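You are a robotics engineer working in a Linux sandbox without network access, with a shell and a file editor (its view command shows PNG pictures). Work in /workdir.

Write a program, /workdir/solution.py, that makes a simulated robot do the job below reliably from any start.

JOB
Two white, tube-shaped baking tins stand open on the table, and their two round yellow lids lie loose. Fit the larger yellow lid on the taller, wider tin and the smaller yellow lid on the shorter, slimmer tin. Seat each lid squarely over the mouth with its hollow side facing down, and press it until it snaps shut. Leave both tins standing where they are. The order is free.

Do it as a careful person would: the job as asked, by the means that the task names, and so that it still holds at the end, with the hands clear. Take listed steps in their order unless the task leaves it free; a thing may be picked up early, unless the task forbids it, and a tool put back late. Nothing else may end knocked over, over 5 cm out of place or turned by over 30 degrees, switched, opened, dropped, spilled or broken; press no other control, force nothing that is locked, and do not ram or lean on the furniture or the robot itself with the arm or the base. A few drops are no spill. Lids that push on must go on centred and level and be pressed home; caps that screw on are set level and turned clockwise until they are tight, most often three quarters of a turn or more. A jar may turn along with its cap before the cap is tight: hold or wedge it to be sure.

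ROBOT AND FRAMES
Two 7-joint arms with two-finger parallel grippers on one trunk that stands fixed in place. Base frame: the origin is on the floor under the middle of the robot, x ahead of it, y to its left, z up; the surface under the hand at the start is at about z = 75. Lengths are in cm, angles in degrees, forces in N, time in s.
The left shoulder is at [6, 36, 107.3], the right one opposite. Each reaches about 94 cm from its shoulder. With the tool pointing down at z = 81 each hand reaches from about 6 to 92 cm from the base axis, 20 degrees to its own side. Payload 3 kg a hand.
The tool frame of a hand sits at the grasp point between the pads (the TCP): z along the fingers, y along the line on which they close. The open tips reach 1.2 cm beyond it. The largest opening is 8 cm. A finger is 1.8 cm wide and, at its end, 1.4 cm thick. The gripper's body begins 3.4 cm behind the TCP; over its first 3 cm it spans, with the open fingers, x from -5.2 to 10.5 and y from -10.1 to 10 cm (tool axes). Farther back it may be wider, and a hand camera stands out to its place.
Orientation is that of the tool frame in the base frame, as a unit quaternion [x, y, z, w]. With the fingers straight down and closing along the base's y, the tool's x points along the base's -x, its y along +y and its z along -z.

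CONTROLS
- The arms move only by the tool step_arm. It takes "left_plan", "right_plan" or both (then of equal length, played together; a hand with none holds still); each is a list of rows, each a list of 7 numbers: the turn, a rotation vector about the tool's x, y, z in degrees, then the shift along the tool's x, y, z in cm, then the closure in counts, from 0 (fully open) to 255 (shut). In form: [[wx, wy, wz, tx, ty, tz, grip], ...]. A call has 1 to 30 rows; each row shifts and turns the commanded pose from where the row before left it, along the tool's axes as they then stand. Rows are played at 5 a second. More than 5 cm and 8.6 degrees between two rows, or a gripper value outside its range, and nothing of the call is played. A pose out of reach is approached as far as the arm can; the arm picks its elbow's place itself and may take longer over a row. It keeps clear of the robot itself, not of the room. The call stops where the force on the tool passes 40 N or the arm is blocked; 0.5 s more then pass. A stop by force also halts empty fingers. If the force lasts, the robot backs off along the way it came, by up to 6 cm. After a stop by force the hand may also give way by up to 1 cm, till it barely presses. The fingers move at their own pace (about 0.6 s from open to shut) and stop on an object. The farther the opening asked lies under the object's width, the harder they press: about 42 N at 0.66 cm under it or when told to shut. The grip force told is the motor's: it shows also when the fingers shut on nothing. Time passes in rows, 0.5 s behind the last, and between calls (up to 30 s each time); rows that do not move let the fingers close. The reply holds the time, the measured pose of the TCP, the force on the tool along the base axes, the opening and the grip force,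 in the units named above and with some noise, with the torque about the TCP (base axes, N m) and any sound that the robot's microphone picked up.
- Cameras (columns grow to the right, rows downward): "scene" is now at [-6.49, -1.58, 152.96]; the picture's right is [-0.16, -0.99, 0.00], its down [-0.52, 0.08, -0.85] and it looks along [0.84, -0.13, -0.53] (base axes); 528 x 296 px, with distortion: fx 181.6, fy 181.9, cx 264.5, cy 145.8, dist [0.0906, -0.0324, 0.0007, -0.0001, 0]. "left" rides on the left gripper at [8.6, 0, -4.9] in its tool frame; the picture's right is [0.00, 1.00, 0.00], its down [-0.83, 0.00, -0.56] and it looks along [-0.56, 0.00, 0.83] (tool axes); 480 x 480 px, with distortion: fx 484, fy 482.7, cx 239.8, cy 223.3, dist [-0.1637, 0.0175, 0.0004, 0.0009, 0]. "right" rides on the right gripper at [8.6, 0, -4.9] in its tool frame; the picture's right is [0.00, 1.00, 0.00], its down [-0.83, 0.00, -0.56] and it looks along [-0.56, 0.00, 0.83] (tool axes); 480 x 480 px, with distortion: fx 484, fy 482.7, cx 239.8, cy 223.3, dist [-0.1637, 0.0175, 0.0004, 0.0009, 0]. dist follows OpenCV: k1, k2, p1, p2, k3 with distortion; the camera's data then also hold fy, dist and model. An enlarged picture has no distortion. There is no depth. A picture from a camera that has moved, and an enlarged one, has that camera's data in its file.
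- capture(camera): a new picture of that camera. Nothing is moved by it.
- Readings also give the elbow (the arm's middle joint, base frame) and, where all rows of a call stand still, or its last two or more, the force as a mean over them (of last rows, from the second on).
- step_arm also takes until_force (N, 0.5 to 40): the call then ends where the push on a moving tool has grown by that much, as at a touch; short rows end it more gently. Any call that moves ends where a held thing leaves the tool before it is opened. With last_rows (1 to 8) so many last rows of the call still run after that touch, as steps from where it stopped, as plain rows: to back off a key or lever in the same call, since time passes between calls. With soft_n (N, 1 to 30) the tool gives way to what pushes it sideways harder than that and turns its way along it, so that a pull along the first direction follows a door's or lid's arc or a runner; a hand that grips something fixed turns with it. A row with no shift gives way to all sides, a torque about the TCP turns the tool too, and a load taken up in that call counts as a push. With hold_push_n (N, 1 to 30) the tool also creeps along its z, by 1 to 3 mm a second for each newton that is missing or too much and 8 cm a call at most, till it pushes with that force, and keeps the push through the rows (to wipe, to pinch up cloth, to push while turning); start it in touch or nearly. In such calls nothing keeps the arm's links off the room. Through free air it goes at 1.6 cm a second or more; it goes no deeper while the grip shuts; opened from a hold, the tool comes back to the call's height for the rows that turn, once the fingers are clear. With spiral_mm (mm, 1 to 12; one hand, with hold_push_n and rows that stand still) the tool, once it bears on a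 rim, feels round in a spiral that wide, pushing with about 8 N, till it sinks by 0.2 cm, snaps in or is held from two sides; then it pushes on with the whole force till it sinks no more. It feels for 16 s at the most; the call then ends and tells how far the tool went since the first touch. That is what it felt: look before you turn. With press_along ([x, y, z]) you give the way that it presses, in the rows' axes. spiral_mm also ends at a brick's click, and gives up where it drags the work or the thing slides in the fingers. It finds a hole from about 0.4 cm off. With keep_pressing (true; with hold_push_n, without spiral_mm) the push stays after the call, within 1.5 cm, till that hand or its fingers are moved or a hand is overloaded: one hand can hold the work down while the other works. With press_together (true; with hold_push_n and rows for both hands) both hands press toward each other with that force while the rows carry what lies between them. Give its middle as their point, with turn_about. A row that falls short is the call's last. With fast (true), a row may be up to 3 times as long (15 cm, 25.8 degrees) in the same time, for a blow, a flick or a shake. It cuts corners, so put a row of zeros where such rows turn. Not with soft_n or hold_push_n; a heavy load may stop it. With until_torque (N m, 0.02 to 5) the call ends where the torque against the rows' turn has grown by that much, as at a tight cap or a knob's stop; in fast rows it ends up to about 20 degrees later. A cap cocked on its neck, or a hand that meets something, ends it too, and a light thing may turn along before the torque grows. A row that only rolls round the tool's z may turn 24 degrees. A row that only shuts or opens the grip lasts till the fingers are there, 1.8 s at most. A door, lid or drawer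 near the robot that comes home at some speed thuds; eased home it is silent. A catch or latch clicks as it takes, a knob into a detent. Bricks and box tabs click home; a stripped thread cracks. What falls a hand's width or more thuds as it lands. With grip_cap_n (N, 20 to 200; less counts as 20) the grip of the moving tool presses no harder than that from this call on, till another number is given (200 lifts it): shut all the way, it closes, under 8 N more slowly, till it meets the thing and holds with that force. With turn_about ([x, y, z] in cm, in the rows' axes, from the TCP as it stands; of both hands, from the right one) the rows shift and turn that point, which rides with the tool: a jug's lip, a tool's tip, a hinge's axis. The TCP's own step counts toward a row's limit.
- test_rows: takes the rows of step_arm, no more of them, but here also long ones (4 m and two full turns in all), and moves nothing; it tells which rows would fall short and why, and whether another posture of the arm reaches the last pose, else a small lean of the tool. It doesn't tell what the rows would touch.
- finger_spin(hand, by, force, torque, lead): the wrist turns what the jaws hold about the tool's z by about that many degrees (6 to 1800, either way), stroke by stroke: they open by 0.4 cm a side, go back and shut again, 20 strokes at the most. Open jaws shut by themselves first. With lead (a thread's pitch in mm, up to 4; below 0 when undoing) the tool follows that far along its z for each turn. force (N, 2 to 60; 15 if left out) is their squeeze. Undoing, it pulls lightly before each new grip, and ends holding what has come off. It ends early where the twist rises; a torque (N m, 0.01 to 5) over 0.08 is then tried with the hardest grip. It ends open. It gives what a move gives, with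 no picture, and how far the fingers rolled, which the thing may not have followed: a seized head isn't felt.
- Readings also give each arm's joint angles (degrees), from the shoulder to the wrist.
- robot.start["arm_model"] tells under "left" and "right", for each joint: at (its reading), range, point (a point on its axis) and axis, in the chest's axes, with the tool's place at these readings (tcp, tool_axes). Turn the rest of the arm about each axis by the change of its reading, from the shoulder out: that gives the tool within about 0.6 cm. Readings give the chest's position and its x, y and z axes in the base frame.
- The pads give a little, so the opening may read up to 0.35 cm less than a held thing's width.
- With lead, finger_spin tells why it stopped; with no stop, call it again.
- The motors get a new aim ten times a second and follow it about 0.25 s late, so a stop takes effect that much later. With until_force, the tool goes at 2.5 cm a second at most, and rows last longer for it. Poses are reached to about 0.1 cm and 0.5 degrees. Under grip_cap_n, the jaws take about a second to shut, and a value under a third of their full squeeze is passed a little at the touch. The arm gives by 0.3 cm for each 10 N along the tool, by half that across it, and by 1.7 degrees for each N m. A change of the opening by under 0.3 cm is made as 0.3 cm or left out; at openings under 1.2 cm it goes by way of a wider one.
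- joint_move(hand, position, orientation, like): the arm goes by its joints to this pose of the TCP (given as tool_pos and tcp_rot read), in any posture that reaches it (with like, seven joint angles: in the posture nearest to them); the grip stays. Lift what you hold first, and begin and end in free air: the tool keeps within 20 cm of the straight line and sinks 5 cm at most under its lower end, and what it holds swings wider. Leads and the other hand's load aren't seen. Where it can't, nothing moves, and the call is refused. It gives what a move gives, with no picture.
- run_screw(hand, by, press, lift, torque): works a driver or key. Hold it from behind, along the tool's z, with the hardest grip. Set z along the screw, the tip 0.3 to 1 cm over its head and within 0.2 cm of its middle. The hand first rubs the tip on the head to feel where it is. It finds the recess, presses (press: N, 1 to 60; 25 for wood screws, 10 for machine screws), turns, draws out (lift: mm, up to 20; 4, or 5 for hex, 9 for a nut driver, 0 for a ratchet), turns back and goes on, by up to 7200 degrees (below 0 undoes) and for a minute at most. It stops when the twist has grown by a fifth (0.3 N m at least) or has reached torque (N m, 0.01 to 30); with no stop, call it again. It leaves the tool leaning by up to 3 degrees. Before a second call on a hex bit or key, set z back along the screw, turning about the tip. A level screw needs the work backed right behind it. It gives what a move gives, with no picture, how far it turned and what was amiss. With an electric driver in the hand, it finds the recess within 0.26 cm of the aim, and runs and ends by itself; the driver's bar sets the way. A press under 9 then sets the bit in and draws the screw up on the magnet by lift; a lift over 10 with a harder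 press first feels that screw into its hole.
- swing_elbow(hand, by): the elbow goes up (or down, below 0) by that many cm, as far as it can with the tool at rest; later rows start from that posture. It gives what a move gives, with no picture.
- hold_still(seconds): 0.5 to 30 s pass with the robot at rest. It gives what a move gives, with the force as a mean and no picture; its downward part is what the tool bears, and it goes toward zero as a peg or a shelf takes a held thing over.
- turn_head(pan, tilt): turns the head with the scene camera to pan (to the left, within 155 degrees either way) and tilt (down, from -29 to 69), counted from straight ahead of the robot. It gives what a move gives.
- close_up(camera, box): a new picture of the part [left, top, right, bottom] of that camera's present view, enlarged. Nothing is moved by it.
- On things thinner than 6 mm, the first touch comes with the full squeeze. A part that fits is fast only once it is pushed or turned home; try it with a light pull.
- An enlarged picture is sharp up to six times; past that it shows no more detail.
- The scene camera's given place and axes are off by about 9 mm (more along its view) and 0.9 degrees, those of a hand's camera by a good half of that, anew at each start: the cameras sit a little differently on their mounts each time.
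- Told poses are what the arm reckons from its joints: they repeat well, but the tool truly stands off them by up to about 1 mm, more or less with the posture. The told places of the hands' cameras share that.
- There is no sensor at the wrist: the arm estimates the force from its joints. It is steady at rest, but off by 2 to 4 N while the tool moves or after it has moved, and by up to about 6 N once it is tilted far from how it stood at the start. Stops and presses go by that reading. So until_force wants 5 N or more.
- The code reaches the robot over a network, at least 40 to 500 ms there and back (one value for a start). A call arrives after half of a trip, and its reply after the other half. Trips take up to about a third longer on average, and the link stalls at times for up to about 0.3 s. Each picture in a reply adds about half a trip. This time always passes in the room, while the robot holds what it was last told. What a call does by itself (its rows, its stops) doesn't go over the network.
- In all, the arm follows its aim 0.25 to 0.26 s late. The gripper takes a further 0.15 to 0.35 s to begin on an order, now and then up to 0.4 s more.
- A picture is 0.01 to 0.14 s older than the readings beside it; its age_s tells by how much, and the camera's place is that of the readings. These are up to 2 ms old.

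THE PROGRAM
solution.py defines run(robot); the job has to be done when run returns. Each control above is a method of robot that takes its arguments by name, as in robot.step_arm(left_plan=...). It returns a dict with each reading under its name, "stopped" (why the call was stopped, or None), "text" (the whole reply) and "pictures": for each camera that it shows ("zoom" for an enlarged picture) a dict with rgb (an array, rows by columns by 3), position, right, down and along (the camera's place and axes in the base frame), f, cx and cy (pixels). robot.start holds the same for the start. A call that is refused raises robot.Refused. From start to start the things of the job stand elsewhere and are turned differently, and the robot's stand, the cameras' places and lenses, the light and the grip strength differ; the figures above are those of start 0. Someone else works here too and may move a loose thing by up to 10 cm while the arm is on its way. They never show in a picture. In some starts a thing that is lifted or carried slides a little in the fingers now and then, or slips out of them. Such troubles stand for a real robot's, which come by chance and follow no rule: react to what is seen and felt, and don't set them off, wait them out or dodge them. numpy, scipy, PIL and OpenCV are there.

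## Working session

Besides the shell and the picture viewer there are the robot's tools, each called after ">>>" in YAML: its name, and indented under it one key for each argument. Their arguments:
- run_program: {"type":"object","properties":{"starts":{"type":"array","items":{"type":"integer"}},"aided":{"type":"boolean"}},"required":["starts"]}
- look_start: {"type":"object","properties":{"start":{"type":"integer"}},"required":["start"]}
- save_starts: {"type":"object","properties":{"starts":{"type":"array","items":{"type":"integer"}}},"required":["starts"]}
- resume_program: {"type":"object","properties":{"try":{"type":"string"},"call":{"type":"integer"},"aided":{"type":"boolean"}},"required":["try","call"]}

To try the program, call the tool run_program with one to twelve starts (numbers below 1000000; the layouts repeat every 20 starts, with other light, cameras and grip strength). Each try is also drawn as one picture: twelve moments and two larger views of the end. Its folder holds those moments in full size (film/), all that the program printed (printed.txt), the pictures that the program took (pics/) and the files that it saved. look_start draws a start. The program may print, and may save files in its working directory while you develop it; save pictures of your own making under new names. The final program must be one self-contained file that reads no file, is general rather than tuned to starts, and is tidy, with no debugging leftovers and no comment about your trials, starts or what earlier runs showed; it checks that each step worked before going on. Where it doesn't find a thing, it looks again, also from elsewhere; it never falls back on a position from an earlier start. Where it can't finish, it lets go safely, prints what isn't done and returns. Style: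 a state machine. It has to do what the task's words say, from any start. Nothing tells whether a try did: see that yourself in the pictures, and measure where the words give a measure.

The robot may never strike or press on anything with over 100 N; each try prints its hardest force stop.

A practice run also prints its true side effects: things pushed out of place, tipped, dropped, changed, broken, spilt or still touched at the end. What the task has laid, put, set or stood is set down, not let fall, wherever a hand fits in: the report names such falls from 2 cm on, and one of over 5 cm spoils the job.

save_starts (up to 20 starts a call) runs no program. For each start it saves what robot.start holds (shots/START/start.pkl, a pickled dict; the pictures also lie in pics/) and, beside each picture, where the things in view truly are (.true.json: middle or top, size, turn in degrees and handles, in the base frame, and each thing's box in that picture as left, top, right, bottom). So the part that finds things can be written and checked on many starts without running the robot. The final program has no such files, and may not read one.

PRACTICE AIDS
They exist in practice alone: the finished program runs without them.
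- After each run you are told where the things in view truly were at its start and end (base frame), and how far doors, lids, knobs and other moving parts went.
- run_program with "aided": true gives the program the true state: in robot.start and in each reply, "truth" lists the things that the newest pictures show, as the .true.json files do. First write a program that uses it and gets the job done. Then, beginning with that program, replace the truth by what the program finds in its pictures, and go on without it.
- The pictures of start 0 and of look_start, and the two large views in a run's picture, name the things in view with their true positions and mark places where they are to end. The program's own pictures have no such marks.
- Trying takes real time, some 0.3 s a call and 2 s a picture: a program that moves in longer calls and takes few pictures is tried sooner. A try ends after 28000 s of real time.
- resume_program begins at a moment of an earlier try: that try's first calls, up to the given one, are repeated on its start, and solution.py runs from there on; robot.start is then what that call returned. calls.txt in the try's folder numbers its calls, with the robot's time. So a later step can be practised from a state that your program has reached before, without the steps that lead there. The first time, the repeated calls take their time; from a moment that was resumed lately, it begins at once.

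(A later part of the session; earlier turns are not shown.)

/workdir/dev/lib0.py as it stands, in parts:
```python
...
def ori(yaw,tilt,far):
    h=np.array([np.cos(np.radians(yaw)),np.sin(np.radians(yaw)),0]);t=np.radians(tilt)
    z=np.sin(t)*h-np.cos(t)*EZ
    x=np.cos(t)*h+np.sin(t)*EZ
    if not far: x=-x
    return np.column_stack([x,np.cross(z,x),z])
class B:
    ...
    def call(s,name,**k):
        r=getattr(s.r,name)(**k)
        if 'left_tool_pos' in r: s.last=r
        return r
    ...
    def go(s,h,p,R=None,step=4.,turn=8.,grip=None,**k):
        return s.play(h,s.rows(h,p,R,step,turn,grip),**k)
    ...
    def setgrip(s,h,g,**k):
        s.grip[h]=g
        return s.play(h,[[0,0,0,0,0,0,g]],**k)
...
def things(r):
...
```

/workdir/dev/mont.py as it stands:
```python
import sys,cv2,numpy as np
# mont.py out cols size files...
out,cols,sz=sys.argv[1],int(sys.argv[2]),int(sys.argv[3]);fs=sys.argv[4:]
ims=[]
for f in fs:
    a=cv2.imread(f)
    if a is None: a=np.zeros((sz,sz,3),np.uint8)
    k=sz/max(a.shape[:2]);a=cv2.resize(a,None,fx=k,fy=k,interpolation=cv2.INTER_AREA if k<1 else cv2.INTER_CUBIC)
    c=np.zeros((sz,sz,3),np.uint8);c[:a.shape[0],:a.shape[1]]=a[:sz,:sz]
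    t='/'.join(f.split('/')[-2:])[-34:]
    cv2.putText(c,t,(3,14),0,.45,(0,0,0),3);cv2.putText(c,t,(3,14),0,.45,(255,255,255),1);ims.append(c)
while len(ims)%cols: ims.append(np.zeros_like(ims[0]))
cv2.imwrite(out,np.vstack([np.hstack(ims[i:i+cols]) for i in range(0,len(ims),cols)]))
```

```bash
cd /workdir; cat dev/e9.py; cat shots/0/pics/000_scene.true.json | head -150; cat shots/0/pics/000_left.json
```

```text
def cur(b,key,h):
    return things(b.last).get(key) or things(b.call('capture',camera=h)).get(key)
def run(robot):
    b=B(robot)
    key,h='l','right'
    R=ori(0,0,False)
    b.go(h,[*b.cmd[h][0][:2],105]);b.go(h,[52,-8,105],R)
    L=cur(b,key,h);c=np.array(L['centre'])
    b.go(h,[c[0],c[1],96],R)
    for attempt in range(3):
        L=things(b.call('capture',camera=h)).get(key)
        if L is None or L['tilt']>5: print('not flat',L);break
        if attempt==0 and np.abs(c-L['centre']).max()>.2: print('MOVED',c,L)
        c=np.array(L['centre']);p=np.array([c[0],c[1],76.45])
        b.go(h,p+[0,0,3],R);b.go(h,p,R,step=1)
        r=b.setgrip(h,255,grip_cap_n=200);t0=r['time']
        b.call('capture',camera=h)
        prev=None;lost=False
        for k,q in enumerate([[0,0,1],[0,0,3],[0,0,8],[0,0,14]]+[[0,4,14],[0,4,18],[0,-4,18],[0,-4,14]]*4+[[0,0,14],[0,0,3],[0,0,.1]]):
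            r=b.go(h,p+q,R,step=1.5)
            L=things(r).get(key)
            v=np.r_[L['centre']-b.pose(h)[0],L['tilt']/15,L['yaw']/20] if L else np.zeros(5)
            if prev is None or np.abs(v-prev).max()>.17 or r['stopped']:
                print(attempt,k,'%.1f'%(r['time']-t0),np.round(v[:3],1),L and (L['tilt'],L['yaw']),r[h+'_width'],r[h+'_grip_force'],(r['stopped'] or '')[:60]);prev=v
            if r['stopped']: lost=True;break
        b.setgrip(h,0);b.go(h,[c[0],c[1],96],R)
        if not lost: break
{"time_s": 0.0, "things": [{"name": "cocoa tin", "centre": [78.7, -5.6, 81.3], "size": [7.8, 7.8, 12.6], "yaw": 48.0, "tilt": 0, "foot_top_z": [75.0, 87.6], "box": [242, 158, 256, 183]}, {"name": "empty baking powder tin", "centre": [68.4, -22.2, 80.0], "size": [6.0, 6.0, 10.0], "yaw": -119.0, "tilt": 0, "foot_top_z": [75.0, 85.0], "box": [275, 170, 286, 191]}, {"name": "lid", "centre": [65.0, 16.0, 75.9], "size": [8.6, 8.6, 1.8], "yaw": -90.0, "tilt": 0, "foot_top_z": [75.0, 76.8], "box": [204, 193, 221, 207]}, {"name": "lid", "centre": [63.0, -12.0, 75.9], "size": [6.8, 6.8, 1.8], "yaw": -90.0, "tilt": 0, "foot_top_z": [75.0, 76.8], "box": [259, 190, 270, 201]}, {"name": "lid", "centre": [87.0, 27.0, 85.3], "size": [7.4, 7.3, 2.0], "yaw": -80.0, "tilt": 0, "foot_top_z": [84.3, 86.3]}, {"name": "choc spread jar", "centre": [87.0, 27.0, 80.5], "size": [7.8, 7.8, 11.0], "yaw": -80.0, "tilt": 0, "foot_top_z": [75.0, 86.0], "box": [188, 169, 204, 181]}, {"name": "teaspoon", "centre": [85.0, 15.0, 75.7], "size": [14.0, 2.9, 1.4], "yaw": -15.0, "tilt": 0, "foot_top_z": [75.0, 76.4], "handles": [[83.1, 15.5, 75.7]], "box": [213, 168, 221, 184]}]}{"position": [46.34, 18.43, 107.69], "right": [0.0, 1.0, -0.0004], "down": [0.8271, 0.0003, 0.5621], "along": [0.5621, -0.0004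, -0.8271], "f": 484.0, "cx": 239.8, "cy": 223.3, "fy": 482.7, "dist": [-0.1637, 0.0175, 0.0004, 0.0009, 0], "model": "radial", "age_s": 0.037}
```

View /workdir/start0/pics/000_scene.png

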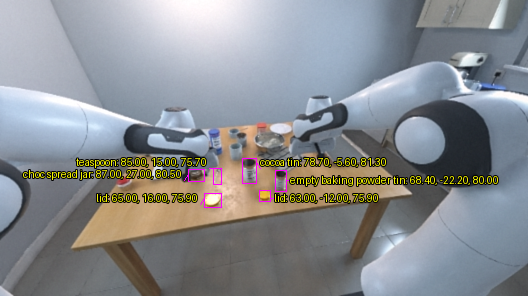

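View /workdir/start0/pics/000_left.png

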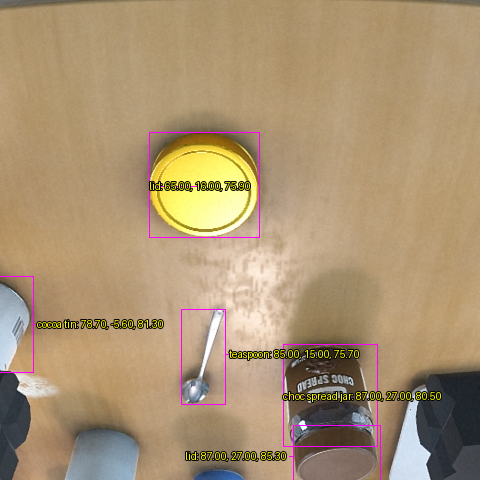

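```bash
cd /workdir; python3 - <<'E'
import pickle,json,numpy as np,glob
for n in range(20):
    s=pickle.load(open(f'shots/{n}/start.pkl','rb'))
    T=[]
    for c in('scene','left','right'):
        T+=json.load(open(f'shots/{n}/pics/000_{c}.true.json'))['things']
    o={}
    for t in T:
        if 'size' not in t: continue
        k=t['name']
        if k=='lid': k='lid%.1f'%max(t['size'])
        o[k]=t['centre']
    print(n,{k:tuple(np.round(o[k][:2]).astype(int).tolist()) for k in('cocoa tin','empty baking powder tin','lid8.6','lid6.8') if k in o},s['left_tool_pos'],s['right_tool_pos'],s['head pan, tilt'],s['chest position'])
E
```

```text
0 {'cocoa tin': (79, -6), 'empty baking powder tin': (68, -22), 'lid8.6': (65, 16), 'lid6.8': (63, -12)} [54.9, 18.45, 102.81] [57.62, -32.85, 102.89] [-9.1, 32.1] [-0.01, 0.01, 107.3]
1 {'cocoa tin': (58, 7), 'empty baking powder tin': (55, -26), 'lid8.6': (60, 21), 'lid6.8': (58, -7)} [61.42, 15.69, 110.61] [50.46, -30.9, 102.16] [-7.1, 44.4] [0.01, -0.0, 107.27]
2 {'cocoa tin': (64, 14), 'empty baking powder tin': (64, -25), 'lid8.6': (70, 26), 'lid6.8': (68, -2)} [60.8, 22.02, 108.92] [56.16, -26.5, 110.17] [14.9, 54.6] [0.01, -0.0, 107.3]
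3 {'cocoa tin': (80, -6), 'empty baking powder tin': (73, -43), 'lid8.6': (65, 16), 'lid6.8': (63, -12)} [47.83, 8.06, 104.74] [54.85, -32.82, 108.94] [-24.7, 50.5] [-0.01, 0.01, 107.29]
4 {'cocoa tin': (67, 7), 'empty baking powder tin': (48, -33), 'lid8.6': (45, 31), 'lid6.8': (43, 3)} [51.98, 15.45, 105.56] [50.07, -26.85, 105.61] [7.3, 53.1] [0.02, 0.01, 107.3]
5 {'cocoa tin': (88, 11), 'empty baking powder tin': (63, -23), 'lid8.6': (65, 26), 'lid6.8': (63, -2)} [63.56, 25.16, 104.57] [52.47, -18.52, 109.84] [-12.5, 47.3] [-0.01, -0.01, 107.29]
6 {'cocoa tin': (87, 6), 'empty baking powder tin': (67, -21), 'lid8.6': (65, 21), 'lid6.8': (63, -7)} [52.07, 15.48, 103.65] [49.32, -26.82, 101.93] [2.2, 41.6] [-0.01, -0.01, 107.33]
7 {'cocoa tin': (66, 0), 'empty baking powder tin': (65, -36), 'lid8.6': (65, 16), 'lid6.8': (63, -12)} [47.97, 7.35, 102.02] [53.8, -32.58, 101.62] [6.0, 53.4] [0.0, -0.0, 107.3]
8 {'cocoa tin': (64, -2), 'empty baking powder tin': (62, -28), 'lid8.6': (65, 16), 'lid6.8': (63, -12)} [58.04, 20.21, 109.03] [52.97, -31.77, 101.3] [-8.2, 39.8] [0.01, 0.02, 107.29]
9 {'cocoa tin': (83, 2), 'empty baking powder tin': (56, -30), 'lid8.6': (65, 21), 'lid6.8': (63, -7)} [62.2, 14.25, 105.82] [53.79, -24.57, 102.5] [7.4, 37.5] [0.0, -0.0, 107.32]
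10 {'cocoa tin': (68, 11), 'empty baking powder tin': (79, -12), 'lid8.6': (70, 26), 'lid6.8': (68, -2)} [47.54, 24.82, 111.13] [49.67, -17.17, 110.65] [-11.1, 43.4] [-0.01, 0.0, 107.29]
11 {'cocoa tin': (61, 13), 'empty baking powder tin': (60, -16), 'lid8.6': (65, 26), 'lid6.8': (63, -2)} [47.52, 20.63, 102.46] [49.77, -14.43, 106.38] [4.6, 33.4] [-0.01, 0.0, 107.29]
12 {'cocoa tin': (76, 9), 'empty baking powder tin': (55, -25), 'lid8.6': (65, 26), 'lid6.8': (63, -2)} [66.07, 19.72, 111.3] [58.42, -32.0, 109.42] [-12.4, 39.0] [0.01, -0.01, 107.3]
13 {'cocoa tin': (69, 31), 'empty baking powder tin': (67, -41), 'lid8.6': (65, 21), 'lid6.8': (63, -7)} [58.62, 22.74, 104.18] [54.17, -17.78, 110.98] [4.5, 48.1] [-0.0, -0.0, 107.31]
14 {'cocoa tin': (76, 9), 'empty baking powder tin': (77, -1), 'lid8.6': (65, 21), 'lid6.8': (63, -7)} [47.43, 22.7, 101.26] [54.01, -17.91, 106.68] [15.7, 29.9] [0.01, 0.0, 107.31]
15 {'cocoa tin': (56, 5), 'empty baking powder tin': (53, -23), 'lid8.6': (60, 21), 'lid6.8': (58, -7)} [63.62, 17.55, 106.19] [55.56, -27.12, 106.48] [-4.4, 50.3] [-0.01, -0.01, 107.3]
16 {'cocoa tin': (79, 9), 'empty baking powder tin': (74, -31), 'lid8.6': (70, 21), 'lid6.8': (68, -7)} [58.69, 14.58, 107.04] [47.92, -30.4, 104.94] [-7.6, 29.9] [0.01, -0.0, 107.28]
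17 {'cocoa tin': (56, 8), 'empty baking powder tin': (71, -20), 'lid8.6': (65, 26), 'lid6.8': (63, -2)} [46.56, 22.62, 111.11] [61.11, -30.67, 100.97] [-8.7, 38.3] [0.01, -0.01, 107.32]
18 {'cocoa tin': (55, 10), 'empty baking powder tin': (69, -24), 'lid8.6': (60, 26), 'lid6.8': (58, -2)} [46.76, 23.0, 107.51] [58.84, -30.67, 105.73] [-9.5, 37.8] [0.01, -0.0, 107.31]
19 {'cocoa tin': (84, -6), 'empty baking powder tin': (67, -32), 'lid8.6': (60, 16), 'lid6.8': (58, -12)} [56.0, 17.32, 107.95] [46.74, -30.87, 101.63] [10.6, 42.5] [0.01, -0.01, 107.3]
```

```bash
cd /workdir/dev; cat e8.py; cat > e10.py <<'E'
def cur(b,key,h):
    return things(b.call('capture',camera=h)).get(key)
def run(robot):
    b=B(robot);h='left'
    b.go(h,[*b.cmd[h][0][:2],105])
    c=np.array(things(robot.start)['L']['centre'])
    b.go(h,[c[0]-3,c[1],92],ori(0,0,False))
    for k,(yaw,tip) in enumerate([(6,76.7),(-8,76.6),(12,76.55),(-15,76.5),(5,76.4),(-6,76.3)]):
        L=cur(b,'L',h) or L;c=np.array(L['centre'])
        R=ori(yaw,0,False);d=np.array([np.cos(np.radians(yaw)),np.sin(np.radians(yaw)),0])
        p=np.array([c[0],c[1],tip+1.2])
        b.go(h,p-3.3*d+[0,0,2],R);b.go(h,p-3.3*d,R,step=1)
        b.go(h,p-1.3*d,R,step=.4)
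        L1=cur(b,'L',h)
        r=b.setgrip(h,16,grip_cap_n=200);r=b.setgrip(h,16)
        L2=cur(b,'L',h)
        r2=b.go(h,p-1.3*d+[0,0,1.5],R,step=.5)
        L3=cur(b,'L',h)
        f=lambda L:L and (np.round(R.T@(np.array(L['centre'])-p+1.3*d),2).tolist(),L['tilt'],L['yaw'])
        print(yaw,tip,'z',r['left_tool_pos'][2],'pushed',f(L1),'closed',f(L2),r['left_width'],r['left_grip_force'],'lift',f(L3),r2['left_width'],r2['left_grip_force'],r2['stopped'])
        b.go(h,p-1.3*d+[0,0,.15],R,step=.5);b.setgrip(h,0);b.go(h,p-3*d+[0,0,10],R)
E
cat lib0.py e10.py > ../solution.py
```

```text
def cur(b,key,h):
    return things(b.last).get(key) or things(b.call('capture',camera=h)).get(key)
def carry(b,h,key,p,R):
    def rel():
        L=cur(b,key,h)
        if L is None: return 'unseen'
        return '%s t%s y%s w%.2f'%(np.round(L['centre']-b.pose(h)[0],1),L['tilt'],L['yaw'],b.last[h+'_width'])
    prev=None
    sgn=1 if h=='left' else -1
    for k,q in enumerate([[0,0,1],[0,0,3],[0,0,8],[0,0,20],[-5,5*sgn,20],[5,-8*sgn,20],[8,-12*sgn,22],[8,-12*sgn,17],[0,0,20],[5,-8*sgn,20],[0,0,20],[0,0,3],[0,0,0]]):
        r=b.go(h,p+q,R,step=1.5)
        L=cur(b,key,h)
        v=np.r_[L['centre']-b.pose(h)[0],L['tilt']/15] if L else np.zeros(4)
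        if prev is None or np.abs(v-prev).max()>.17 or r['stopped']: print(key,k,r['time'],rel(),r['stopped'],[l for l in r['text'].split('\n') if 'heard' in l]);prev=v
        if r[h+'_width']<5: print('LOST',L);return
    print(key,'end',rel())
def run(robot):
    b=B(robot)
    for key,h in (('L','left'),('l','right')):
        L=cur(b,key,'scene');c=np.array(L['centre'])
        tilt=18 if key=='L' else 0
        R=ori(0,tilt,False);t=np.radians(tilt);d=np.array([1.,0,0])
        b.go(h,[*b.cmd[h][0][:2],105]);b.go(h,[*c[:2],100],R)
        b.go(h,[c[0]-2,c[1],93],R)
        for i in range(3):
            L=cur(b,key,h);c=np.array(L['centre'])
            lead=1.2*np.sin(t)+.9*np.cos(t);z=75+1.2*np.cos(t)+.9*np.sin(t)+.25
            p=c-(lead+2.3)*d*(key=='L');p[2]=z
            b.go(h,p+[0,0,3],R)
            L2=cur(b,key,h)
            if np.abs(np.array(L2['centre'])-c).max()<.15: break
            print('MOVED',L,L2)
        b.go(h,p,R,step=1)
        if key=='L':
            p=c-(lead+1.1)*d;p[2]=z
            b.go(h,p,R,step=.2)
        r=b.setgrip(h,255,grip_cap_n=30)
        if r[h+'_width']>6: carry(b,h,key,p,R)
        else: print('no grip',key)
        b.setgrip(h,0)
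        b.go(h,b.cmd[h][0]+[-1,0,4]);b.go(h,[50,36 if h=='left' else -36,105],ori(0,0,False)) if 0 else None
        b.go(h,[*b.cmd[h][0][:2],105]);b.go(h,[50,36 if h=='left' else -36,105],ori(0,0,False))
    T0=things(robot.start);T1=things(b.call('capture',camera='scene'))
    for k in 'Tt':
        if k in T0 and k in T1 and np.abs(np.array(T0[k]['centre'])-T1[k]['centre']).max()>.15: print('TIN MOVED',T0[k],T1[k])
```

>>> run_program:
  starts: [0]
  aided: true

```text
start 0: the program ran to its end; ended at 76 s after 80 calls; force stops 0; side effects: none; picture: runs/011_start0/film.png
truly, at the start (base frame, cm): cocoa tin middle [78.7, -5.6, 81.3], turned 48.0 degrees; empty baking powder tin middle [68.4, -22.2, 80.0], turned -119.0 degrees; lid middle [65.0, 16.0, 75.9], turned -90.0 degrees; lid middle [63.0, -12.0, 75.9], turned -90.0 degrees; lid middle [87.0, 27.0, 85.3], turned -80.0 degrees; choc spread jar middle [87.0, 27.0, 80.5], turned -80.0 degrees; teaspoon middle [85.0, 15.0, 75.7], turned -15.0 degrees
truly, at the end (base frame, cm): cocoa tin middle [78.7, -5.6, 81.3], turned 48.0 degrees; empty baking powder tin middle [68.4, -22.2, 80.0], turned -119.0 degrees; lid middle [74.1, 16.0, 75.9], turned -44.0 degrees; lid middle [63.0, -12.0, 75.9], turned -90.0 degrees; mug middle [103.9, 1.3, 79.8], turned -20.0 degrees; salt drum middle [111.5, 15.5, 84.0], turned -65.0 degrees; salt drum lid middle [111.5, 15.5, 92.8], turned -65.0 degrees; kitchen scale middle [99.0, 46.0, 75.9], turned -86.0 degrees
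6 76.7 z 77.9 pushed ([-1.51, 0.08, 2.0], 0, -88.0) closed ([-2.91, 0.03, 2.0], 0, -71.0) 7.49 0.1 lift ([-2.91, 0.03, 2.0], 0, -71.0) 7.49 0.0 None
-8 76.6 z 77.79 pushed ([-1.41, -0.09, 1.9], 0, -72.0) closed ([-1.41, -0.09, 1.9], 0, -72.0) 7.85 21.0 lift ([-1.51, -0.07, 0.3], 0, -72.0) 7.85 21.0 None
12 76.55 z 77.75 pushed ([-1.5, -0.04, 1.85], 0, -73.0) closed ([-1.5, -0.04, 1.85], 0, -73.0) 7.87 22.8 lift ([-1.4, -0.02, 0.45], 0, -73.0) 7.87 23.1 None
-15 76.5 z 77.71 pushed ([-1.62, -0.02, 1.8], 0, -73.0) closed ([-1.93, -0.04, 1.8], 0, -76.0) 7.7 19.7 lift ([-1.81, 0.03, 0.4], 0, -76.0) 7.7 19.6 None
5 76.4 z 77.58 pushed ([-2.21, 0.02, 1.7], 0, -76.0) closed ([-4.31, 0.04, 1.7], 0, -66.0) 7.49 0.1 lift ([-4.31, 0.04, 1.7], 0, -66.0) 7.49 0.0 None
-6 76.3 z 77.45 pushed ([-2.21, -0.01, 1.6], 0, -66.0) closed ([-4.81, 0.07, 1.6], 0, -44.0) 7.49 0.0 lift ([-4.81, 0.07, 1.6], 0, -44.0) 7.49 0.1 None
```

```bash
cd /workdir/dev; ls ../runs | tail -3; cat > e11.py <<'E'
def cur(b,key,h):
    return things(b.call('capture',camera=h)).get(key)
def run(robot):
    b=B(robot);h='left'
    b.go(h,[*b.cmd[h][0][:2],105])
    c=np.array(things(robot.start)['L']['centre']);c0=c.copy()
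    b.go(h,[c[0]-3,c[1],92],ori(0,0,False))
    rng=np.random.default_rng(int(robot.start['left_tool_pos'][0]*100))
    for k in range(12):
        tilt=[0,0,10,18][k%4];t=np.radians(tilt)
        yaw=float(np.round(rng.uniform(-25,25)));tip=float(np.round(rng.uniform(76.48,76.62),2))
        L=cur(b,'L',h) or L;c=np.array(L['centre'])
        if c[0]>c0[0]+6: break
        R=ori(yaw,tilt,False);d=np.array([np.cos(np.radians(yaw)),np.sin(np.radians(yaw)),0])
        lead=1.2*np.sin(t)+.9*np.cos(t)
        p=np.array([c[0],c[1],tip+1.2*np.cos(t)+.9*np.sin(t)])
        a=lead+2.4;e=lead+.2-(0 if tilt==0 else 1.0)
        b.go(h,p-a*d+[0,0,2],R);b.go(h,p-a*d,R,step=1)
        b.go(h,p-e*d,R,step=.4)
        L1=cur(b,'L',h)
        r=b.setgrip(h,16,grip_cap_n=200);r=b.setgrip(h,16)
        L2=cur(b,'L',h)
        r2=b.go(h,p-e*d+[0,0,1.5],R,step=.5)
        L3=cur(b,'L',h)
        f=lambda L:L and '%.2f t%d y%.1f'%((np.array(L['centre'])-p+e*d)@d,L['tilt'],(L['yaw']-yaw+11.25)%22.5-11.25)
        print(tilt,tip,'|',f(L1),'|',f(L2),r['left_width'],r['left_grip_force'],'|',f(L3),L3 and L3['centre'][2],r2['left_width'],(r2['stopped'] or '')[:20])
        held=r2['left_grip_force']>5
        b.go(h,p-e*d+[0,0,.15]-(d*1.5 if held else 0),R,step=.5);b.setgrip(h,0);b.go(h,p-3*d+[0,0,10],R)
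E
cat lib0.py e11.py > ../solution.py
```

```text
010_start6
010_start9
011_start0
```

>>> run_program:
  starts: [0,12]
  aided: true

```text
start 0: the program ran to its end; ended at 162 s after 158 calls; force stops 2, the hardest at 40 N; side effects: none; picture: runs/012_start0/film.png
truly, at the start (base frame, cm): cocoa tin middle [78.7, -5.6, 81.3], turned 48.0 degrees; empty baking powder tin middle [68.4, -22.2, 80.0], turned -119.0 degrees; lid middle [65.0, 16.0, 75.9], turned -90.0 degrees; lid middle [63.0, -12.0, 75.9], turned -90.0 degrees; lid middle [87.0, 27.0, 85.3], turned -80.0 degrees; choc spread jar middle [87.0, 27.0, 80.5], turned -80.0 degrees; teaspoon middle [85.0, 15.0, 75.7], turned -15.0 degrees
truly, at the end (base frame, cm): cocoa tin middle [78.7, -5.6, 81.3], turned 48.0 degrees; empty baking powder tin middle [68.4, -22.2, 80.0], turned -119.0 degrees; lid middle [63.9, 13.4, 75.9], turned -135.0 degrees; lid middle [63.0, -12.0, 75.9], turned -90.0 degrees; teaspoon middle [85.0, 15.0, 75.7], turned -15.0 degrees
0 76.5 | 1.41 t0 y-1.5 | 1.32 t0 y-1.5 7.87 24.3 | 1.41 t0 y-1.5 77.4 7.87 
0 76.49 | 1.50 t0 y3.0 | 1.50 t0 y3.0 7.87 23.5 | 1.50 t0 y3.0 77.4 7.87 
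10 76.5 | 0.89 t0 y-1.0 | 0.89 t0 y-1.0 7.61 0.1 | 0.89 t0 y-1.0 75.9 7.61 
18 76.53 | 0.84 t0 y-10.5 | 1.90 t0 y-3.0 7.61 0.0 | 1.90 t0 y-3.0 75.9 7.61 
0 76.58 | 1.45 t0 y3.0 | 1.45 t0 y3.0 7.87 23.8 | 1.45 t0 y3.0 77.4 7.87 
0 76.57 | 1.49 t0 y-4.5 | 1.49 t0 y-4.5 7.87 22.5 | 1.49 t0 y-4.5 77.4 7.87 
10 76.55 | 0.83 t0 y4.0 | 0.83 t0 y4.0 7.49 0.1 | 0.83 t0 y4.0 75.9 7.49 
18 76.53 | 0.52 t0 y-1.0 | 0.62 t0 y-1.0 7.58 0.0 | 0.59 t0 y-1.0 75.9 7.56 
0 76.51 | 1.66 t0 y6.0 | 1.66 t0 y6.0 7.85 23.5 | 1.66 t0 y6.0 77.4 7.85 
0 76.6 | 1.54 t0 y-2.0 | 1.54 t0 y-2.0 7.87 22.7 | 1.51 t0 y-1.0 77.4 7.87 
10 76.52 | 0.74 t0 y5.0 | 0.83 t0 y5.0 7.49 0.0 | 0.83 t0 y5.0 75.9 7.49 
18 76.55 | 0.74 t0 y-11.0 | 2.51 t0 y9.0 7.61 0.1 | 2.51 t0 y9.0 75.9 7.61

start 12: the program ran to its end; ended at 180 s after 158 calls; force stops 0; side effects: none; picture: runs/012_start12/film.png
truly, at the start (base frame, cm): cocoa tin middle [75.7, 9.0, 81.3], turned 169.0 degrees; empty baking powder tin middle [55.4, -25.2, 80.0], turned 113.0 degrees; lid middle [65.0, 26.0, 75.9], turned -90.0 degrees; lid middle [87.0, 37.0, 85.3], turned -80.0 degrees; lid middle [63.0, -2.0, 75.9], turned -90.0 degrees; choc spread jar middle [87.0, 37.0, 80.5], turned -80.0 degrees; teaspoon middle [85.0, 25.0, 75.7], turned -15.0 degrees
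truly, at the end (base frame, cm): cocoa tin middle [75.7, 9.0, 81.3], turned 169.0 degrees; empty baking powder tin middle [55.4, -25.2, 80.0], turned 113.0 degrees; lid middle [69.1, 26.0, 75.9], turned -97.0 degrees; teaspoon middle [85.0, 25.0, 75.7], turned -15.0 degrees; choc spread jar middle [87.0, 37.0, 80.5], turned -80.0 degrees; lid middle [63.0, -2.0, 75.9], turned -90.0 degrees; mug middle [103.9, 11.3, 79.8], turned -20.0 degrees
truly, parts that move: kitchen scale tare button slides from 0 (shut) to 2 (open) mm: -0 at the start, -0 to -0 on the way, -0 at the end
0 76.58 | 1.50 t0 y-5.0 | 1.60 t0 y-3.0 7.8 19.3 | 1.60 t0 y-3.0 77.4 7.8 
0 76.6 | 1.61 t0 y6.5 | 2.12 t0 y-0.5 7.59 17.0 | 2.12 t0 y-0.5 77.4 7.59 
10 76.58 | 0.51 t0 y2.0 | 0.61 t0 y2.0 7.49 0.2 | 0.61 t0 y2.0 75.9 7.49 
18 76.57 | 0.73 t0 y-8.0 | 1.03 t0 y-11.0 7.51 0.4 | 1.03 t0 y-11.0 75.9 7.49 
0 76.62 | 1.64 t0 y-6.5 | 2.99 t0 y3.5 7.49 0.1 | 2.99 t0 y3.5 75.9 7.49 
0 76.55 | 1.45 t0 y1.5 | 3.22 t0 y-9.5 7.49 0.1 | 3.22 t0 y-9.5 75.9 7.49 
10 76.49 | 1.15 t0 y-10.5 | 1.25 t1 y11.0 7.49 0.0 | 1.29 t0 y11.0 75.9 7.49 
18 76.54 | 0.50 t0 y-2.5 | 0.52 t0 y-1.5 7.49 0.1 | 0.52 t0 y-1.5 75.9 7.49 
0 76.51 | 1.42 t0 y4.0 | 1.42 t0 y3.0 7.85 21.5 | 1.42 t0 y3.0 77.4 7.85 
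0 76.54 | 1.64 t0 y-8.5 | 1.95 t0 y-2.5 7.67 18.1 | 1.95 t0 y-2.5 77.4 7.67 
10 76.52 | 0.90 t0 y1.5 | 0.90 t0 y1.5 7.51 0.2 | 0.90 t0 y1.5 75.9 7.49 
18 76.52 | 0.83 t0 y9.5 | 1.13 t1 y10.5 7.46 0.2 | 1.14 t0 y10.5 75.9 7.49
```

```bash
cd /workdir/runs; grep -n -i -B3 -A2 "stop" 012_start0/calls.txt | cut -c1-260 | head -50; head -c 600 012_start0/calls.txt; for d in 009_*; do echo == $d; cut -c1-150 $d/printed.txt; done
```

```text
1 1.3 s step_arm
2 2.8 s step_arm
3 2.9 s capture
4 4.4 s step_arm
5 5.4 s step_arm
6 7.3 s step_arm
7 7.4 s capture
8 8.7 s step_arm
9 9.6 s step_arm
10 9.7 s capture
11 11.0 s step_arm
12 11.1 s capture
13 12.8 s step_arm
14 14.2 s step_arm
15 15.4 s step_arm
16 15.6 s capture
17 17.1 s step_arm
18 18.2 s step_arm
19 20.0 s step_arm
20 20.1 s capture
21 21.4 s step_arm
22 22.3 s step_arm
23 22.4 s capture
24 23.7 s step_arm
25 23.9 s capture
26 25.6 s step_arm
27 26.9 s step_arm
28 28.2 s step_arm
29 28.3 s capture
30 29.6 s step_arm
31 30.7 s step_arm
32 32.9 s step_arm
33 33.1 s capture
34== 009_start0
L 0 11.2 [ 2.7  0.  -0.8] t0 y-90.0 w7.85 None []
L end [ 2.7  0.  -0.8] t0 y-90.0 w7.85
l 0 49.5 [-0.   0.  -0.6] t0 y-90.0 w6.77 None []
l 12 72.9 [-0.   0.1 -0.6] t0 y-90.0 w6.77 stopped in row 3 (right hand): the force on the tool passed its limit at 40 N (the readings are from after 
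l end [-0.   0.1 -0.6] t0 y-90.0 w6.77
== 009_start12
L 0 11.8 [ 2.7  0.  -0.8] t0 y-90.0 w7.85 None []
L end [ 2.7  0.  -0.8] t0 y-90.0 w7.85
l 0 53.8 [ 0.   0.  -0.5] t0 y-90.0 w6.79 None []
l end [ 0.   0.1 -0.5] t0 y-90.0 w6.79
== 009_start16
L 0 10.6 [ 2.7 -0.  -0.8] t0 y-89.0 w7.85 None []
L 1 11.7 [ 2.8 -0.  -0.7] t3 y-89.0 w7.79 None []
L 12 33.6 [ 2.8 -0.  -0.8] t0 y-89.0 w7.77 None []
L end [ 2.8 -0.  -0.8] t0 y-89.0 w7.77
l 0 50.6 [-0.   0.1 -0.5] t0 y-90.0 w6.77 None []
l end [-0.   0.1 -0.5] t0 y-90.0 w6.77
== 009_start19
L 0 11.1 [ 2.6  0.  -0.8] t0 y-90.0 w7.86 None []
L end [ 2.6  0.  -0.8] t0 y-90.0 w7.86
l 0 52.6 [-0.  -0.  -0.5] t0 y-90.0 w6.78 None []
l end [ 0.  -0.1 -0.5] t0 y-90.0 w6.78
== 009_start20
L 0 10.0 [ 2.6 -0.  -0.9] t0 y-90.0 w7.84 None []
L end [ 2.7  0.  -0.8] t0 y-90.0 w7.84
l 0 48.5 [-0.   0.1 -0.5] t0 y-90.0 w6.78 None []
l end [-0.   0.1 -0.5] t0 y-90.0 w6.78
== 009_start23
Traceback (most recent call last):
  File "solution.py", line 105, in run
    L=cur(b,key,'scene');c=np.array(L['centre'])
                                    ~^^^^^^^^^^
TypeError: 'NoneType' object is not subscriptable
== 009_start25
L 0 10.8 [ 2.7  0.  -0.8] t0 y-90.0 w7.87 None []
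L end [ 2.7  0.1 -0.8] t0 y-90.0 w7.84
l 0 48.9 [ 0.   0.  -0.7] t0 y-90.0 w6.75 None []
l end [ 0.   0.  -0.6] t0 y-90.0 w6.75
== 009_start3
L 0 10.9 [ 2.6  0.  -0.9] t0 y-90.0 w7.87 None []
L 10 29.9 [  8.5  -6.4 -18.1] t134 y-172.0 w7.28 stopped in row 7 (left hand): the held thing left the tool; the commanded pose is now the measured on
L 11 33.0 unseen None []
LOST None
Traceback (most recent call last):
  File "solution.py", line 111, in run
    L=cur(b,key,h);c=np.array(L['centre'])
                              ~^^^^^^^^^^
TypeError: 'NoneType' object is not subscriptable
== 009_start4
L 0 11.9 [ 2.6  0.  -0.9] t0 y-90.0 w7.87 None []
L end [ 2.6  0.  -0.8] t0 y-90.0 w7.87
l 0 48.4 [ 0.1  0.  -0.5] t0 y-90.0 w6.77 None []
l 7 60.2 [  0.9  -2.7 -14.7] t80 y-146.0 w5.21 stopped in row 4 (right hand): the held thing left the tool; the commanded pose is now the measured one
l 8 62.8 unseen None []
LOST None
== 009_start5
L 0 10.6 [ 2.6 -0.  -0.8] t0 y-90.0 w7.84 None []
L 5 19.9 [  1.1   2.  -17.7] t54 y-100.0 w6.20 stopped in row 11 (left hand): the held thing left the tool; the commanded pose is now the measured one
L 6 21.3 [ -4.    7.  -22.8] t0 y-87.0 w0.00 None []
LOST {'name': 'lid', 'centre': [66.7, 21.0, 75.9], 'size': [8.6, 8.6, 1.8], 'yaw': -87.0, 'tilt': 0, 'foot_top_z': [75.0, 76.8]}
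l 0 36.4 [ 0.  -0.  -0.6] t0 y-90.0 w6.79 None []
l end [-0.1  0.  -0.6] t0 y-90.0 w6.79
== 009_start6
L 0 12.5 [ 2.7  0.  -0.8] t0 y-90.0 w7.85 None []
L 5 21.5 [  8.8   0.2 -19.6] t163 y-112.0 w7.26 stopped in row 5 (left hand): the held thing left the tool; the commanded pose is now the measured one
L 6 24.4 unseen None []
LOST None
Traceback (most recent call last):
  File "solution.py", line 105, in run
    L=cur(b,key,'scene');c=np.array(L['centre'])
                                    ~^^^^^^^^^^
TypeError: 'NoneType' object is not subscriptable
== 009_start9
L 0 10.8 [ 2.7 -0.  -1.1] t10 y-90.0 w7.97 None []
L 3 15.0 [  1.6  -0.1 -13.1] t0 y-86.0 w7.04 stopped in row 3 (left hand): the held thing left the tool; the commanded pose is now the measured one []
L 4 17.0 [  6.5  -5.1 -20.7] t0 y-86.0 w0.00 None []
LOST {'name': 'lid', 'centre': [64.2, 20.9, 75.9], 'size': [8.6, 8.6, 1.8], 'yaw': -86.0, 'tilt': 0, 'foot_top_z': [75.0, 76.8]}
l 0 32.9 [ 0.1  0.  -0.5] t0 y-90.0 w6.79 None []
l 8 47.4 [  1.3   5.  -19.2] t0 y-72.0 w5.85 stopped in row 8 (right hand): the held thing left the tool; the commanded pose is now the measured one [
l 9 49.1 [ -2.1  -0.4 -20.5] t0 y-72.0 w0.00 None []
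LOST {'name': 'lid', 'centre': [65.9, 0.6, 75.9], 'size': [6.8, 6.8, 1.8], 'yaw': -72.0, 'tilt': 0, 'foot_top_z': [75.0, 76.8]}
```

```bash
cd /workdir/runs; for d in 010_*; do echo == $d; cut -c1-120 $d/printed.txt; done; grep -n -i -B4 -A2 "stop" 010_start4/calls.txt | cut -c1-260 | head -40
```

```text
== 010_start16
0 0 1.1 [ 0.   0.1 -0.6] (0, -90.0) 6.76 39.1 
0 10 15.6 [-0.  0. -1.] (0, -79.0) 6.66 33.4 
== 010_start24
0 0 1.3 [ 0.1  0.1 -0.4] (0, -90.0) 6.75 38.7 
0 3 5.5 [  0.3  -0.2 -14.5] (0, -90.0) 5.19 0.0 stopped in row 4 (right hand): the held thing left the tool;
1 0 1.3 [ 0.   0.1 -0.6] (0, -90.0) 6.75 37.9 
1 6 10.2 [-0.   0.1 -0.6] (0, -95.0) 6.75 36.6 
1 12 20.1 [-0.1  0.1 -0.5] (0, -100.0) 6.67 34.8 
1 19 31.6 [ -0.1  -0.  -13.6] (0, -101.0) 5.38 0.0 stopped in row 3 (right hand): the held thing left the tool;
2 0 1.4 [ 0.   0.1 -0.5] (0, -101.0) 6.67 38.5 
2 19 31.6 [ -0.1  -0.  -13.9] (4, -101.0) 5.66 0.0 stopped in row 3 (right hand): the held thing left the tool;
== 010_start25
0 0 0.9 [ 0.   0.1 -0.6] (0, -90.0) 6.75 37.7 
== 010_start26
0 0 0.8 [-0.  -0.1 -0.5] (0, -90.0) 6.77 35.8 
0 8 11.6 [-0.   0.  -0.7] (0, -86.0) 6.73 34.9 
== 010_start29
0 0 1.7 [-0.1  0.  -0.6] (0, -90.0) 6.77 38.0 
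0 3 6.6 [  0.2  -0.8 -14.3] (3, -91.0) 4.56 0.0 stopped in row 4 (right hand): the held thing left the tool;
1 0 2.0 [-0.  -0.  -0.6] (0, -91.0) 6.75 37.5 
== 010_start3
0 0 1.2 [ 0.1  0.  -0.6] (0, -90.0) 6.76 40.4 
0 6 10.0 [ 0.1 -0.  -0.6] (0, -96.0) 6.73 39.7 
== 010_start4
0 0 1.1 [ 0.   0.  -0.5] (0, -90.0) 6.76 34.9 
0 18 25.9 [  0.1   3.6 -16.8] (0, -93.0) 0.0 27.2 stopped in row 3 (right hand): the held thing left the tool;
1 0 0.9 [ 0.   0.  -0.5] (0, -93.0) 6.76 35.1 
1 4 5.6 [  0.1  -0.1 -13.6] (0, -106.0) 5.76 0.2 stopped in row 3 (right hand): the held thing left the tool;
2 0 1.5 [ 0.   0.1 -1.9] (0, -106.0) 6.27 35.2 
2 18 26.8 [  0.5   1.4 -14.2] (47, -95.0) 5.26 0.1 stopped in row 6 (right hand): the held thing left the tool;
== 010_start43
0 0 1.2 [ 0.1  0.  -0.6] (0, -90.0) 6.77 35.0 
0 3 5.4 [ 0.   0.  -0.7] (0, -84.0) 6.71 33.2 
0 14 22.9 [ 0.   0.  -1.5] (0, -82.0) 6.71 0.0 
0 15 23.6 [  0.    0.  -17.7] (0, -73.0) 4.11 0.1 stopped in row 1 (right hand): the held thing left the tool;
1 0 1.2 [ 0.  -0.  -0.5] (0, -73.0) 6.73 34.8 
1 2 3.8 [-0.4 -0.  -8.3] (2, -79.0) 5.73 0.1 stopped in row 4 (right hand): the held thing left the tool;
2 0 1.2 [ 0.  -0.  -0.6] (0, -79.0) 6.65 34.9 
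2 10 16.4 [ 0.1  0.  -1.1] (0, -79.0) 6.65 35.1 
== 010_start44
0 0 1.1 [-0.  -0.  -0.5] (0, -90.0) 6.77 29.2 
== 010_start5
0 0 1.3 [ 0.   0.  -0.5] (0, -90.0) 6.79 34.1 
0 6 9.4 [  0.    2.  -18.5] (0, -90.0) 5.66 0.1 stopped in row 6 (right hand): the held thing left the tool;
1 0 1.1 [ 0.   0.  -0.5] (0, -90.0) 6.79 34.1 
1 4 6.5 [  0.3  -0.1 -14.5] (0, -105.0) 5.77 0.1 stopped in row 3 (right hand): the held thing left the tool;
2 0 1.2 [-0.   0.  -0.6] (0, -105.0) 6.79 0.5 
2 13 20.6 [ -0.5  -0.1 -18.4] (0, -96.0) 0.0 0.1 stopped in row 3 (right hand): the held thing left the tool;
== 010_start6
0 0 1.6 [-0.  -0.  -0.5] (0, -90.0) 6.75 44.1 
0 13 23.4 [ -0.1   0.1 -17.2] (5, -90.0) 5.6 0.2 stopped in row 3 (right hand): the held thing left the tool;
1 0 1.6 [ 0.1  0.1 -0.5] (0, -90.0) 6.82 0.6 
1 8 15.4 [  0.2  -2.3 -14.6] (0, -74.0) 3.86 0.1 stopped in row 6 (right hand): the held thing left the tool;
2 0 1.6 [ 0.  -0.  -0.5] (0, -74.0) 6.71 44.0 
2 10 18.9 [ 0.   0.  -0.5] (0, -79.0) 6.67 41.9 
== 010_start9
0 0 1.1 [ 0.1 -0.  -0.5] (0, -90.0) 6.82 0.4 
0 6 9.6 [ 0.   0.  -0.6] (0, -86.0) 6.73 33.9 
0 10 16.0 [ -1.2   0.  -18.6] (0, -73.0) 0.63 0.1 stopped in row 6 (right hand): the held thing left the tool;
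1 0 1.1 [ 0.1  0.1 -0.6] (0, -73.0) 6.73 34.9 
1 2 3.6 [ 0.3  1.3 -8.5] (0, -78.0) 5.72 0.1 stopped in row 4 (right hand): the held thing left the tool;
2 0 1.1 [-0.   0.  -0.5] (0, -78.0) 6.68 34.3 
2 16 26.6 [ -2.5  -8.3 -14.5] (180, 33.0) 0.02 0.1 stopped in row 5 (right hand): the held thing left the tool;
```

```bash
cd /workdir; python3 - <<'E'
import cv2,numpy as np
ims=[cv2.imread(f'shots/{n}/pics/000_scene.png') for n in (1,2,3,4,5,7,10,13,14,16,17,19)]
cv2.imwrite('/tmp/m.png',np.vstack([np.hstack(ims[i:i+3]) for i in range(0,12,3)]))
E
```

```text
(no output)
```

View /tmp/m.png

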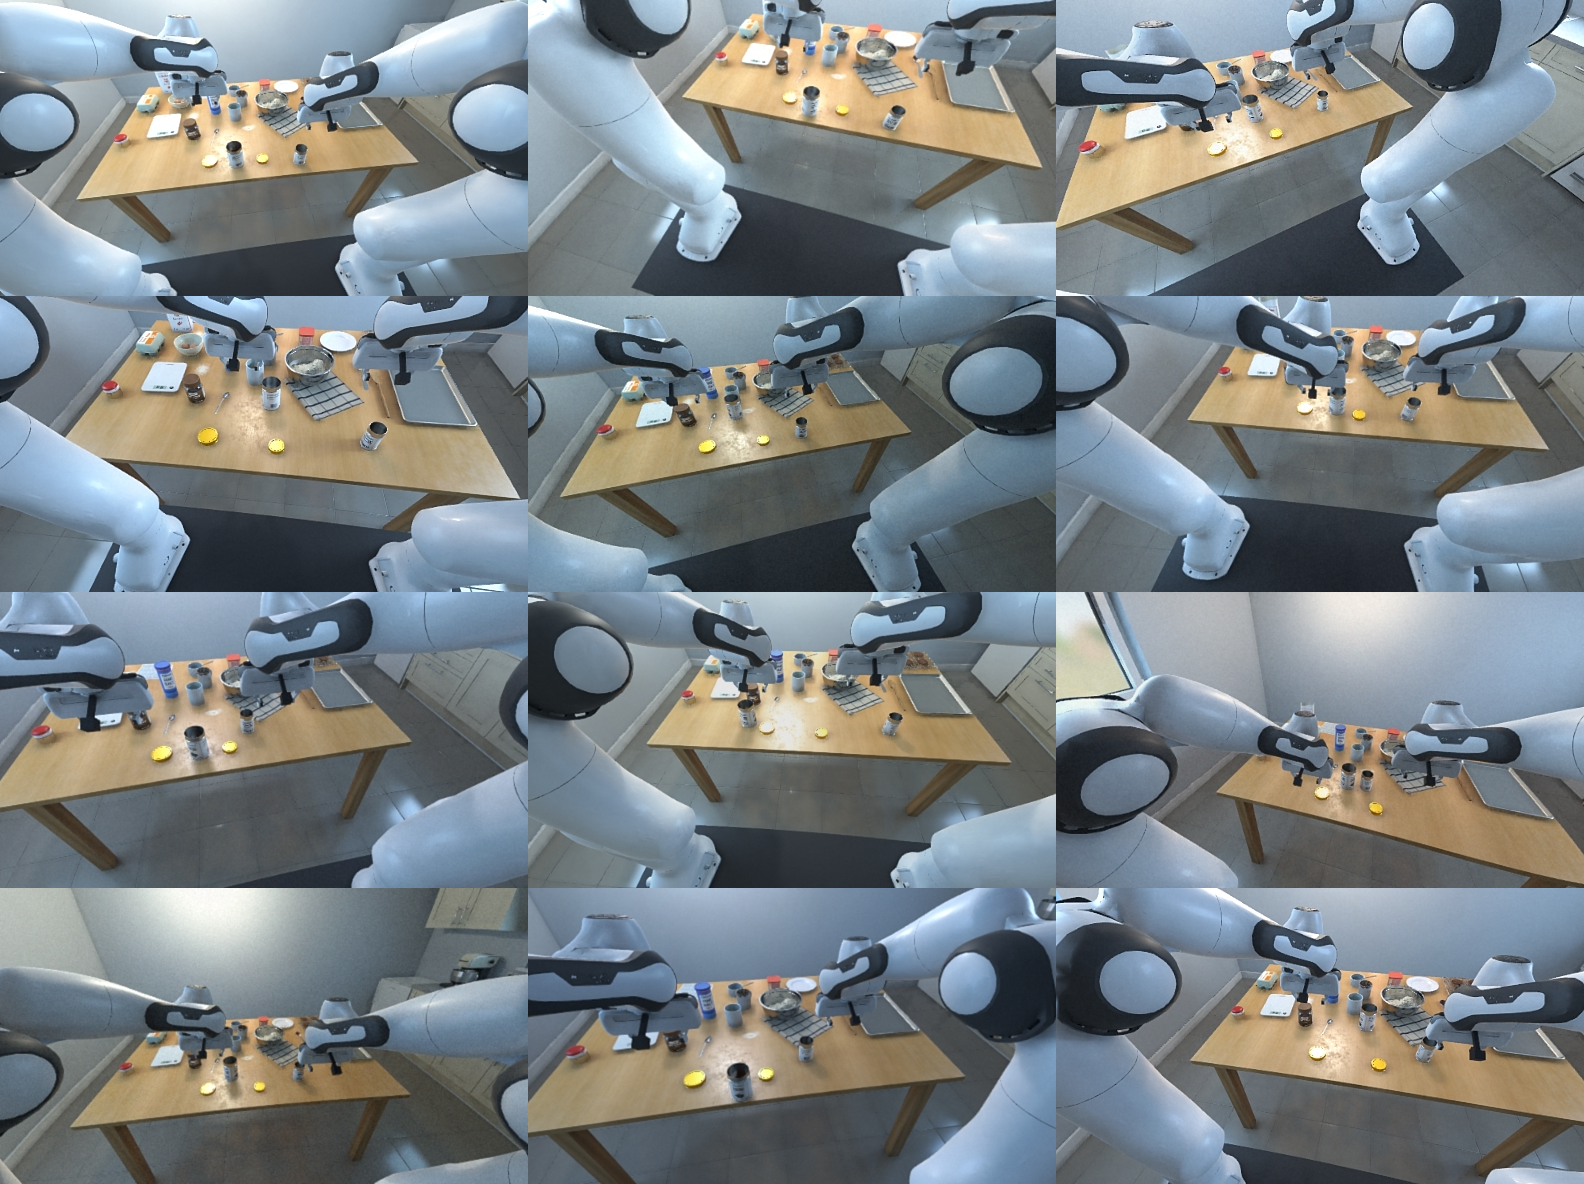

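```bash
cd /workdir; ls runs/006_start0 runs/004_start0 runs/005_start0 runs/012_start0/pics | head -90; cat dev/e3.py | head -60
```

```text
runs/004_start0:
a0.png
a1.png
a2.png
a3.png
a4.png
calls.txt
film
film.png
log.pkl
pics
printed.txt
s3.png
s4.png
solution.py

runs/005_start0:
a0.png
a18.png
b0.png
b18.png
c0.png
c18.png
calls.txt
film
film.png
log.pkl
pics
printed.txt
solution.py

runs/006_start0:
a0.png
a1.png
calls.txt
film
film.png
pics
printed.txt
solution.py

runs/012_start0/pics:
000_left.json
000_left.png
000_right.json
000_right.png
000_scene.json
000_scene.png
003_left.json
003_left.png
008_left.json
008_left.png
011_left.json
011_left.png
014_left.json
014_left.png
018_left.json
018_left.png
023_left.json
023_left.png
027_left.json
027_left.png
029_left.json
029_left.png
034_left.json
034_left.png
038_left.json
038_left.png
042_left.json
042_left.png
044_left.json
044_left.png
049_left.json
049_left.png
054_left.json
054_left.png
057_left.json
057_left.png
059_left.json
059_left.png
064_left.json
064_left.png
069_left.json
069_left.png
072_left.json
072_left.png
075_left.json
075_left.png
079_left.json
079_left.png
def tr(b,key,tag,cam='scene',box=None):
    r=b.snap(cam,tag,box);T=things(r)
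    for k in key:
        L=T.get(k)
        print('   ',tag,k,L and (L['centre'],L['tilt'],L['foot_top_z'],L['yaw']))
    return T
def run(robot):
    b=B(robot)
    T=things(robot.start);c=np.array(T['l']['centre']);t=np.array(T['t']['centre'])
    h='right';R=ori(0,0,False)
    b.go(h,c+[0,0,20],R)
    b.go(h,c+[0,0,5],R)
    b.go(h,[c[0],c[1],76.5],R,step=1)
    b.setgrip(h,255,grip_cap_n=25);b.show(h,'grip')
    b.go(h,[c[0],c[1],97],R,step=2)
    b.go(h,[t[0],t[1],97],R,step=2);b.show(h,'over')
    T=tr(b,'lt','a0',h)
    off=np.array(T['l']['centre'])-b.pose(h)[0];print(off)
    p=t-off
    b.go(h,[p[0],p[1],87.5],R,step=1);b.show(h,'near')
    tr(b,'lt','a1',h)
    for z in np.arange(86.6,84.3,-.2):
        b.go(h,[p[0],p[1],z],R,step=1);b.show(h,'z%.1f'%z)
        if b.last['right_force'][2]>8: break
    tr(b,'lt','a2',h)
    b.setgrip(h,0);b.show(h,'open')
    b.go(h,[p[0],p[1],92],R,step=1)
    T=tr(b,'lt','a3',h)
    tr(b,'','s3','scene',[270,160,330,210])
    b.setgrip(h,255)
    ztop=T['l']['foot_top_z'][1]
    for z in np.arange(ztop+1.5,ztop-1.5,-.15):
        b.go(h,[t[0],t[1],z],R,step=1);b.show(h,'z%.2f'%z)
        if b.last['right_force'][2]>30: break
    b.go(h,[p[0],p[1],95],R,step=1)
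    T=tr(b,'lt','a4',h)
    tr(b,'','s4','scene',[270,160,330,210])
    b.dump()
```

```bash
cd /workdir; python3 dev/mont.py /tmp/m.png 4 400 runs/004_start0/a0.png runs/004_start0/a1.png runs/004_start0/a3.png runs/004_start0/a4.png runs/005_start0/c0.png runs/005_start0/c18.png runs/006_start0/a0.png runs/006_start0/a1.png runs/012_start0/pics/014_left.png runs/004_start0/s3.png runs/004_start0/s4.png runs/012_start0/pics/003_left.png
```

```text
(no output)
```

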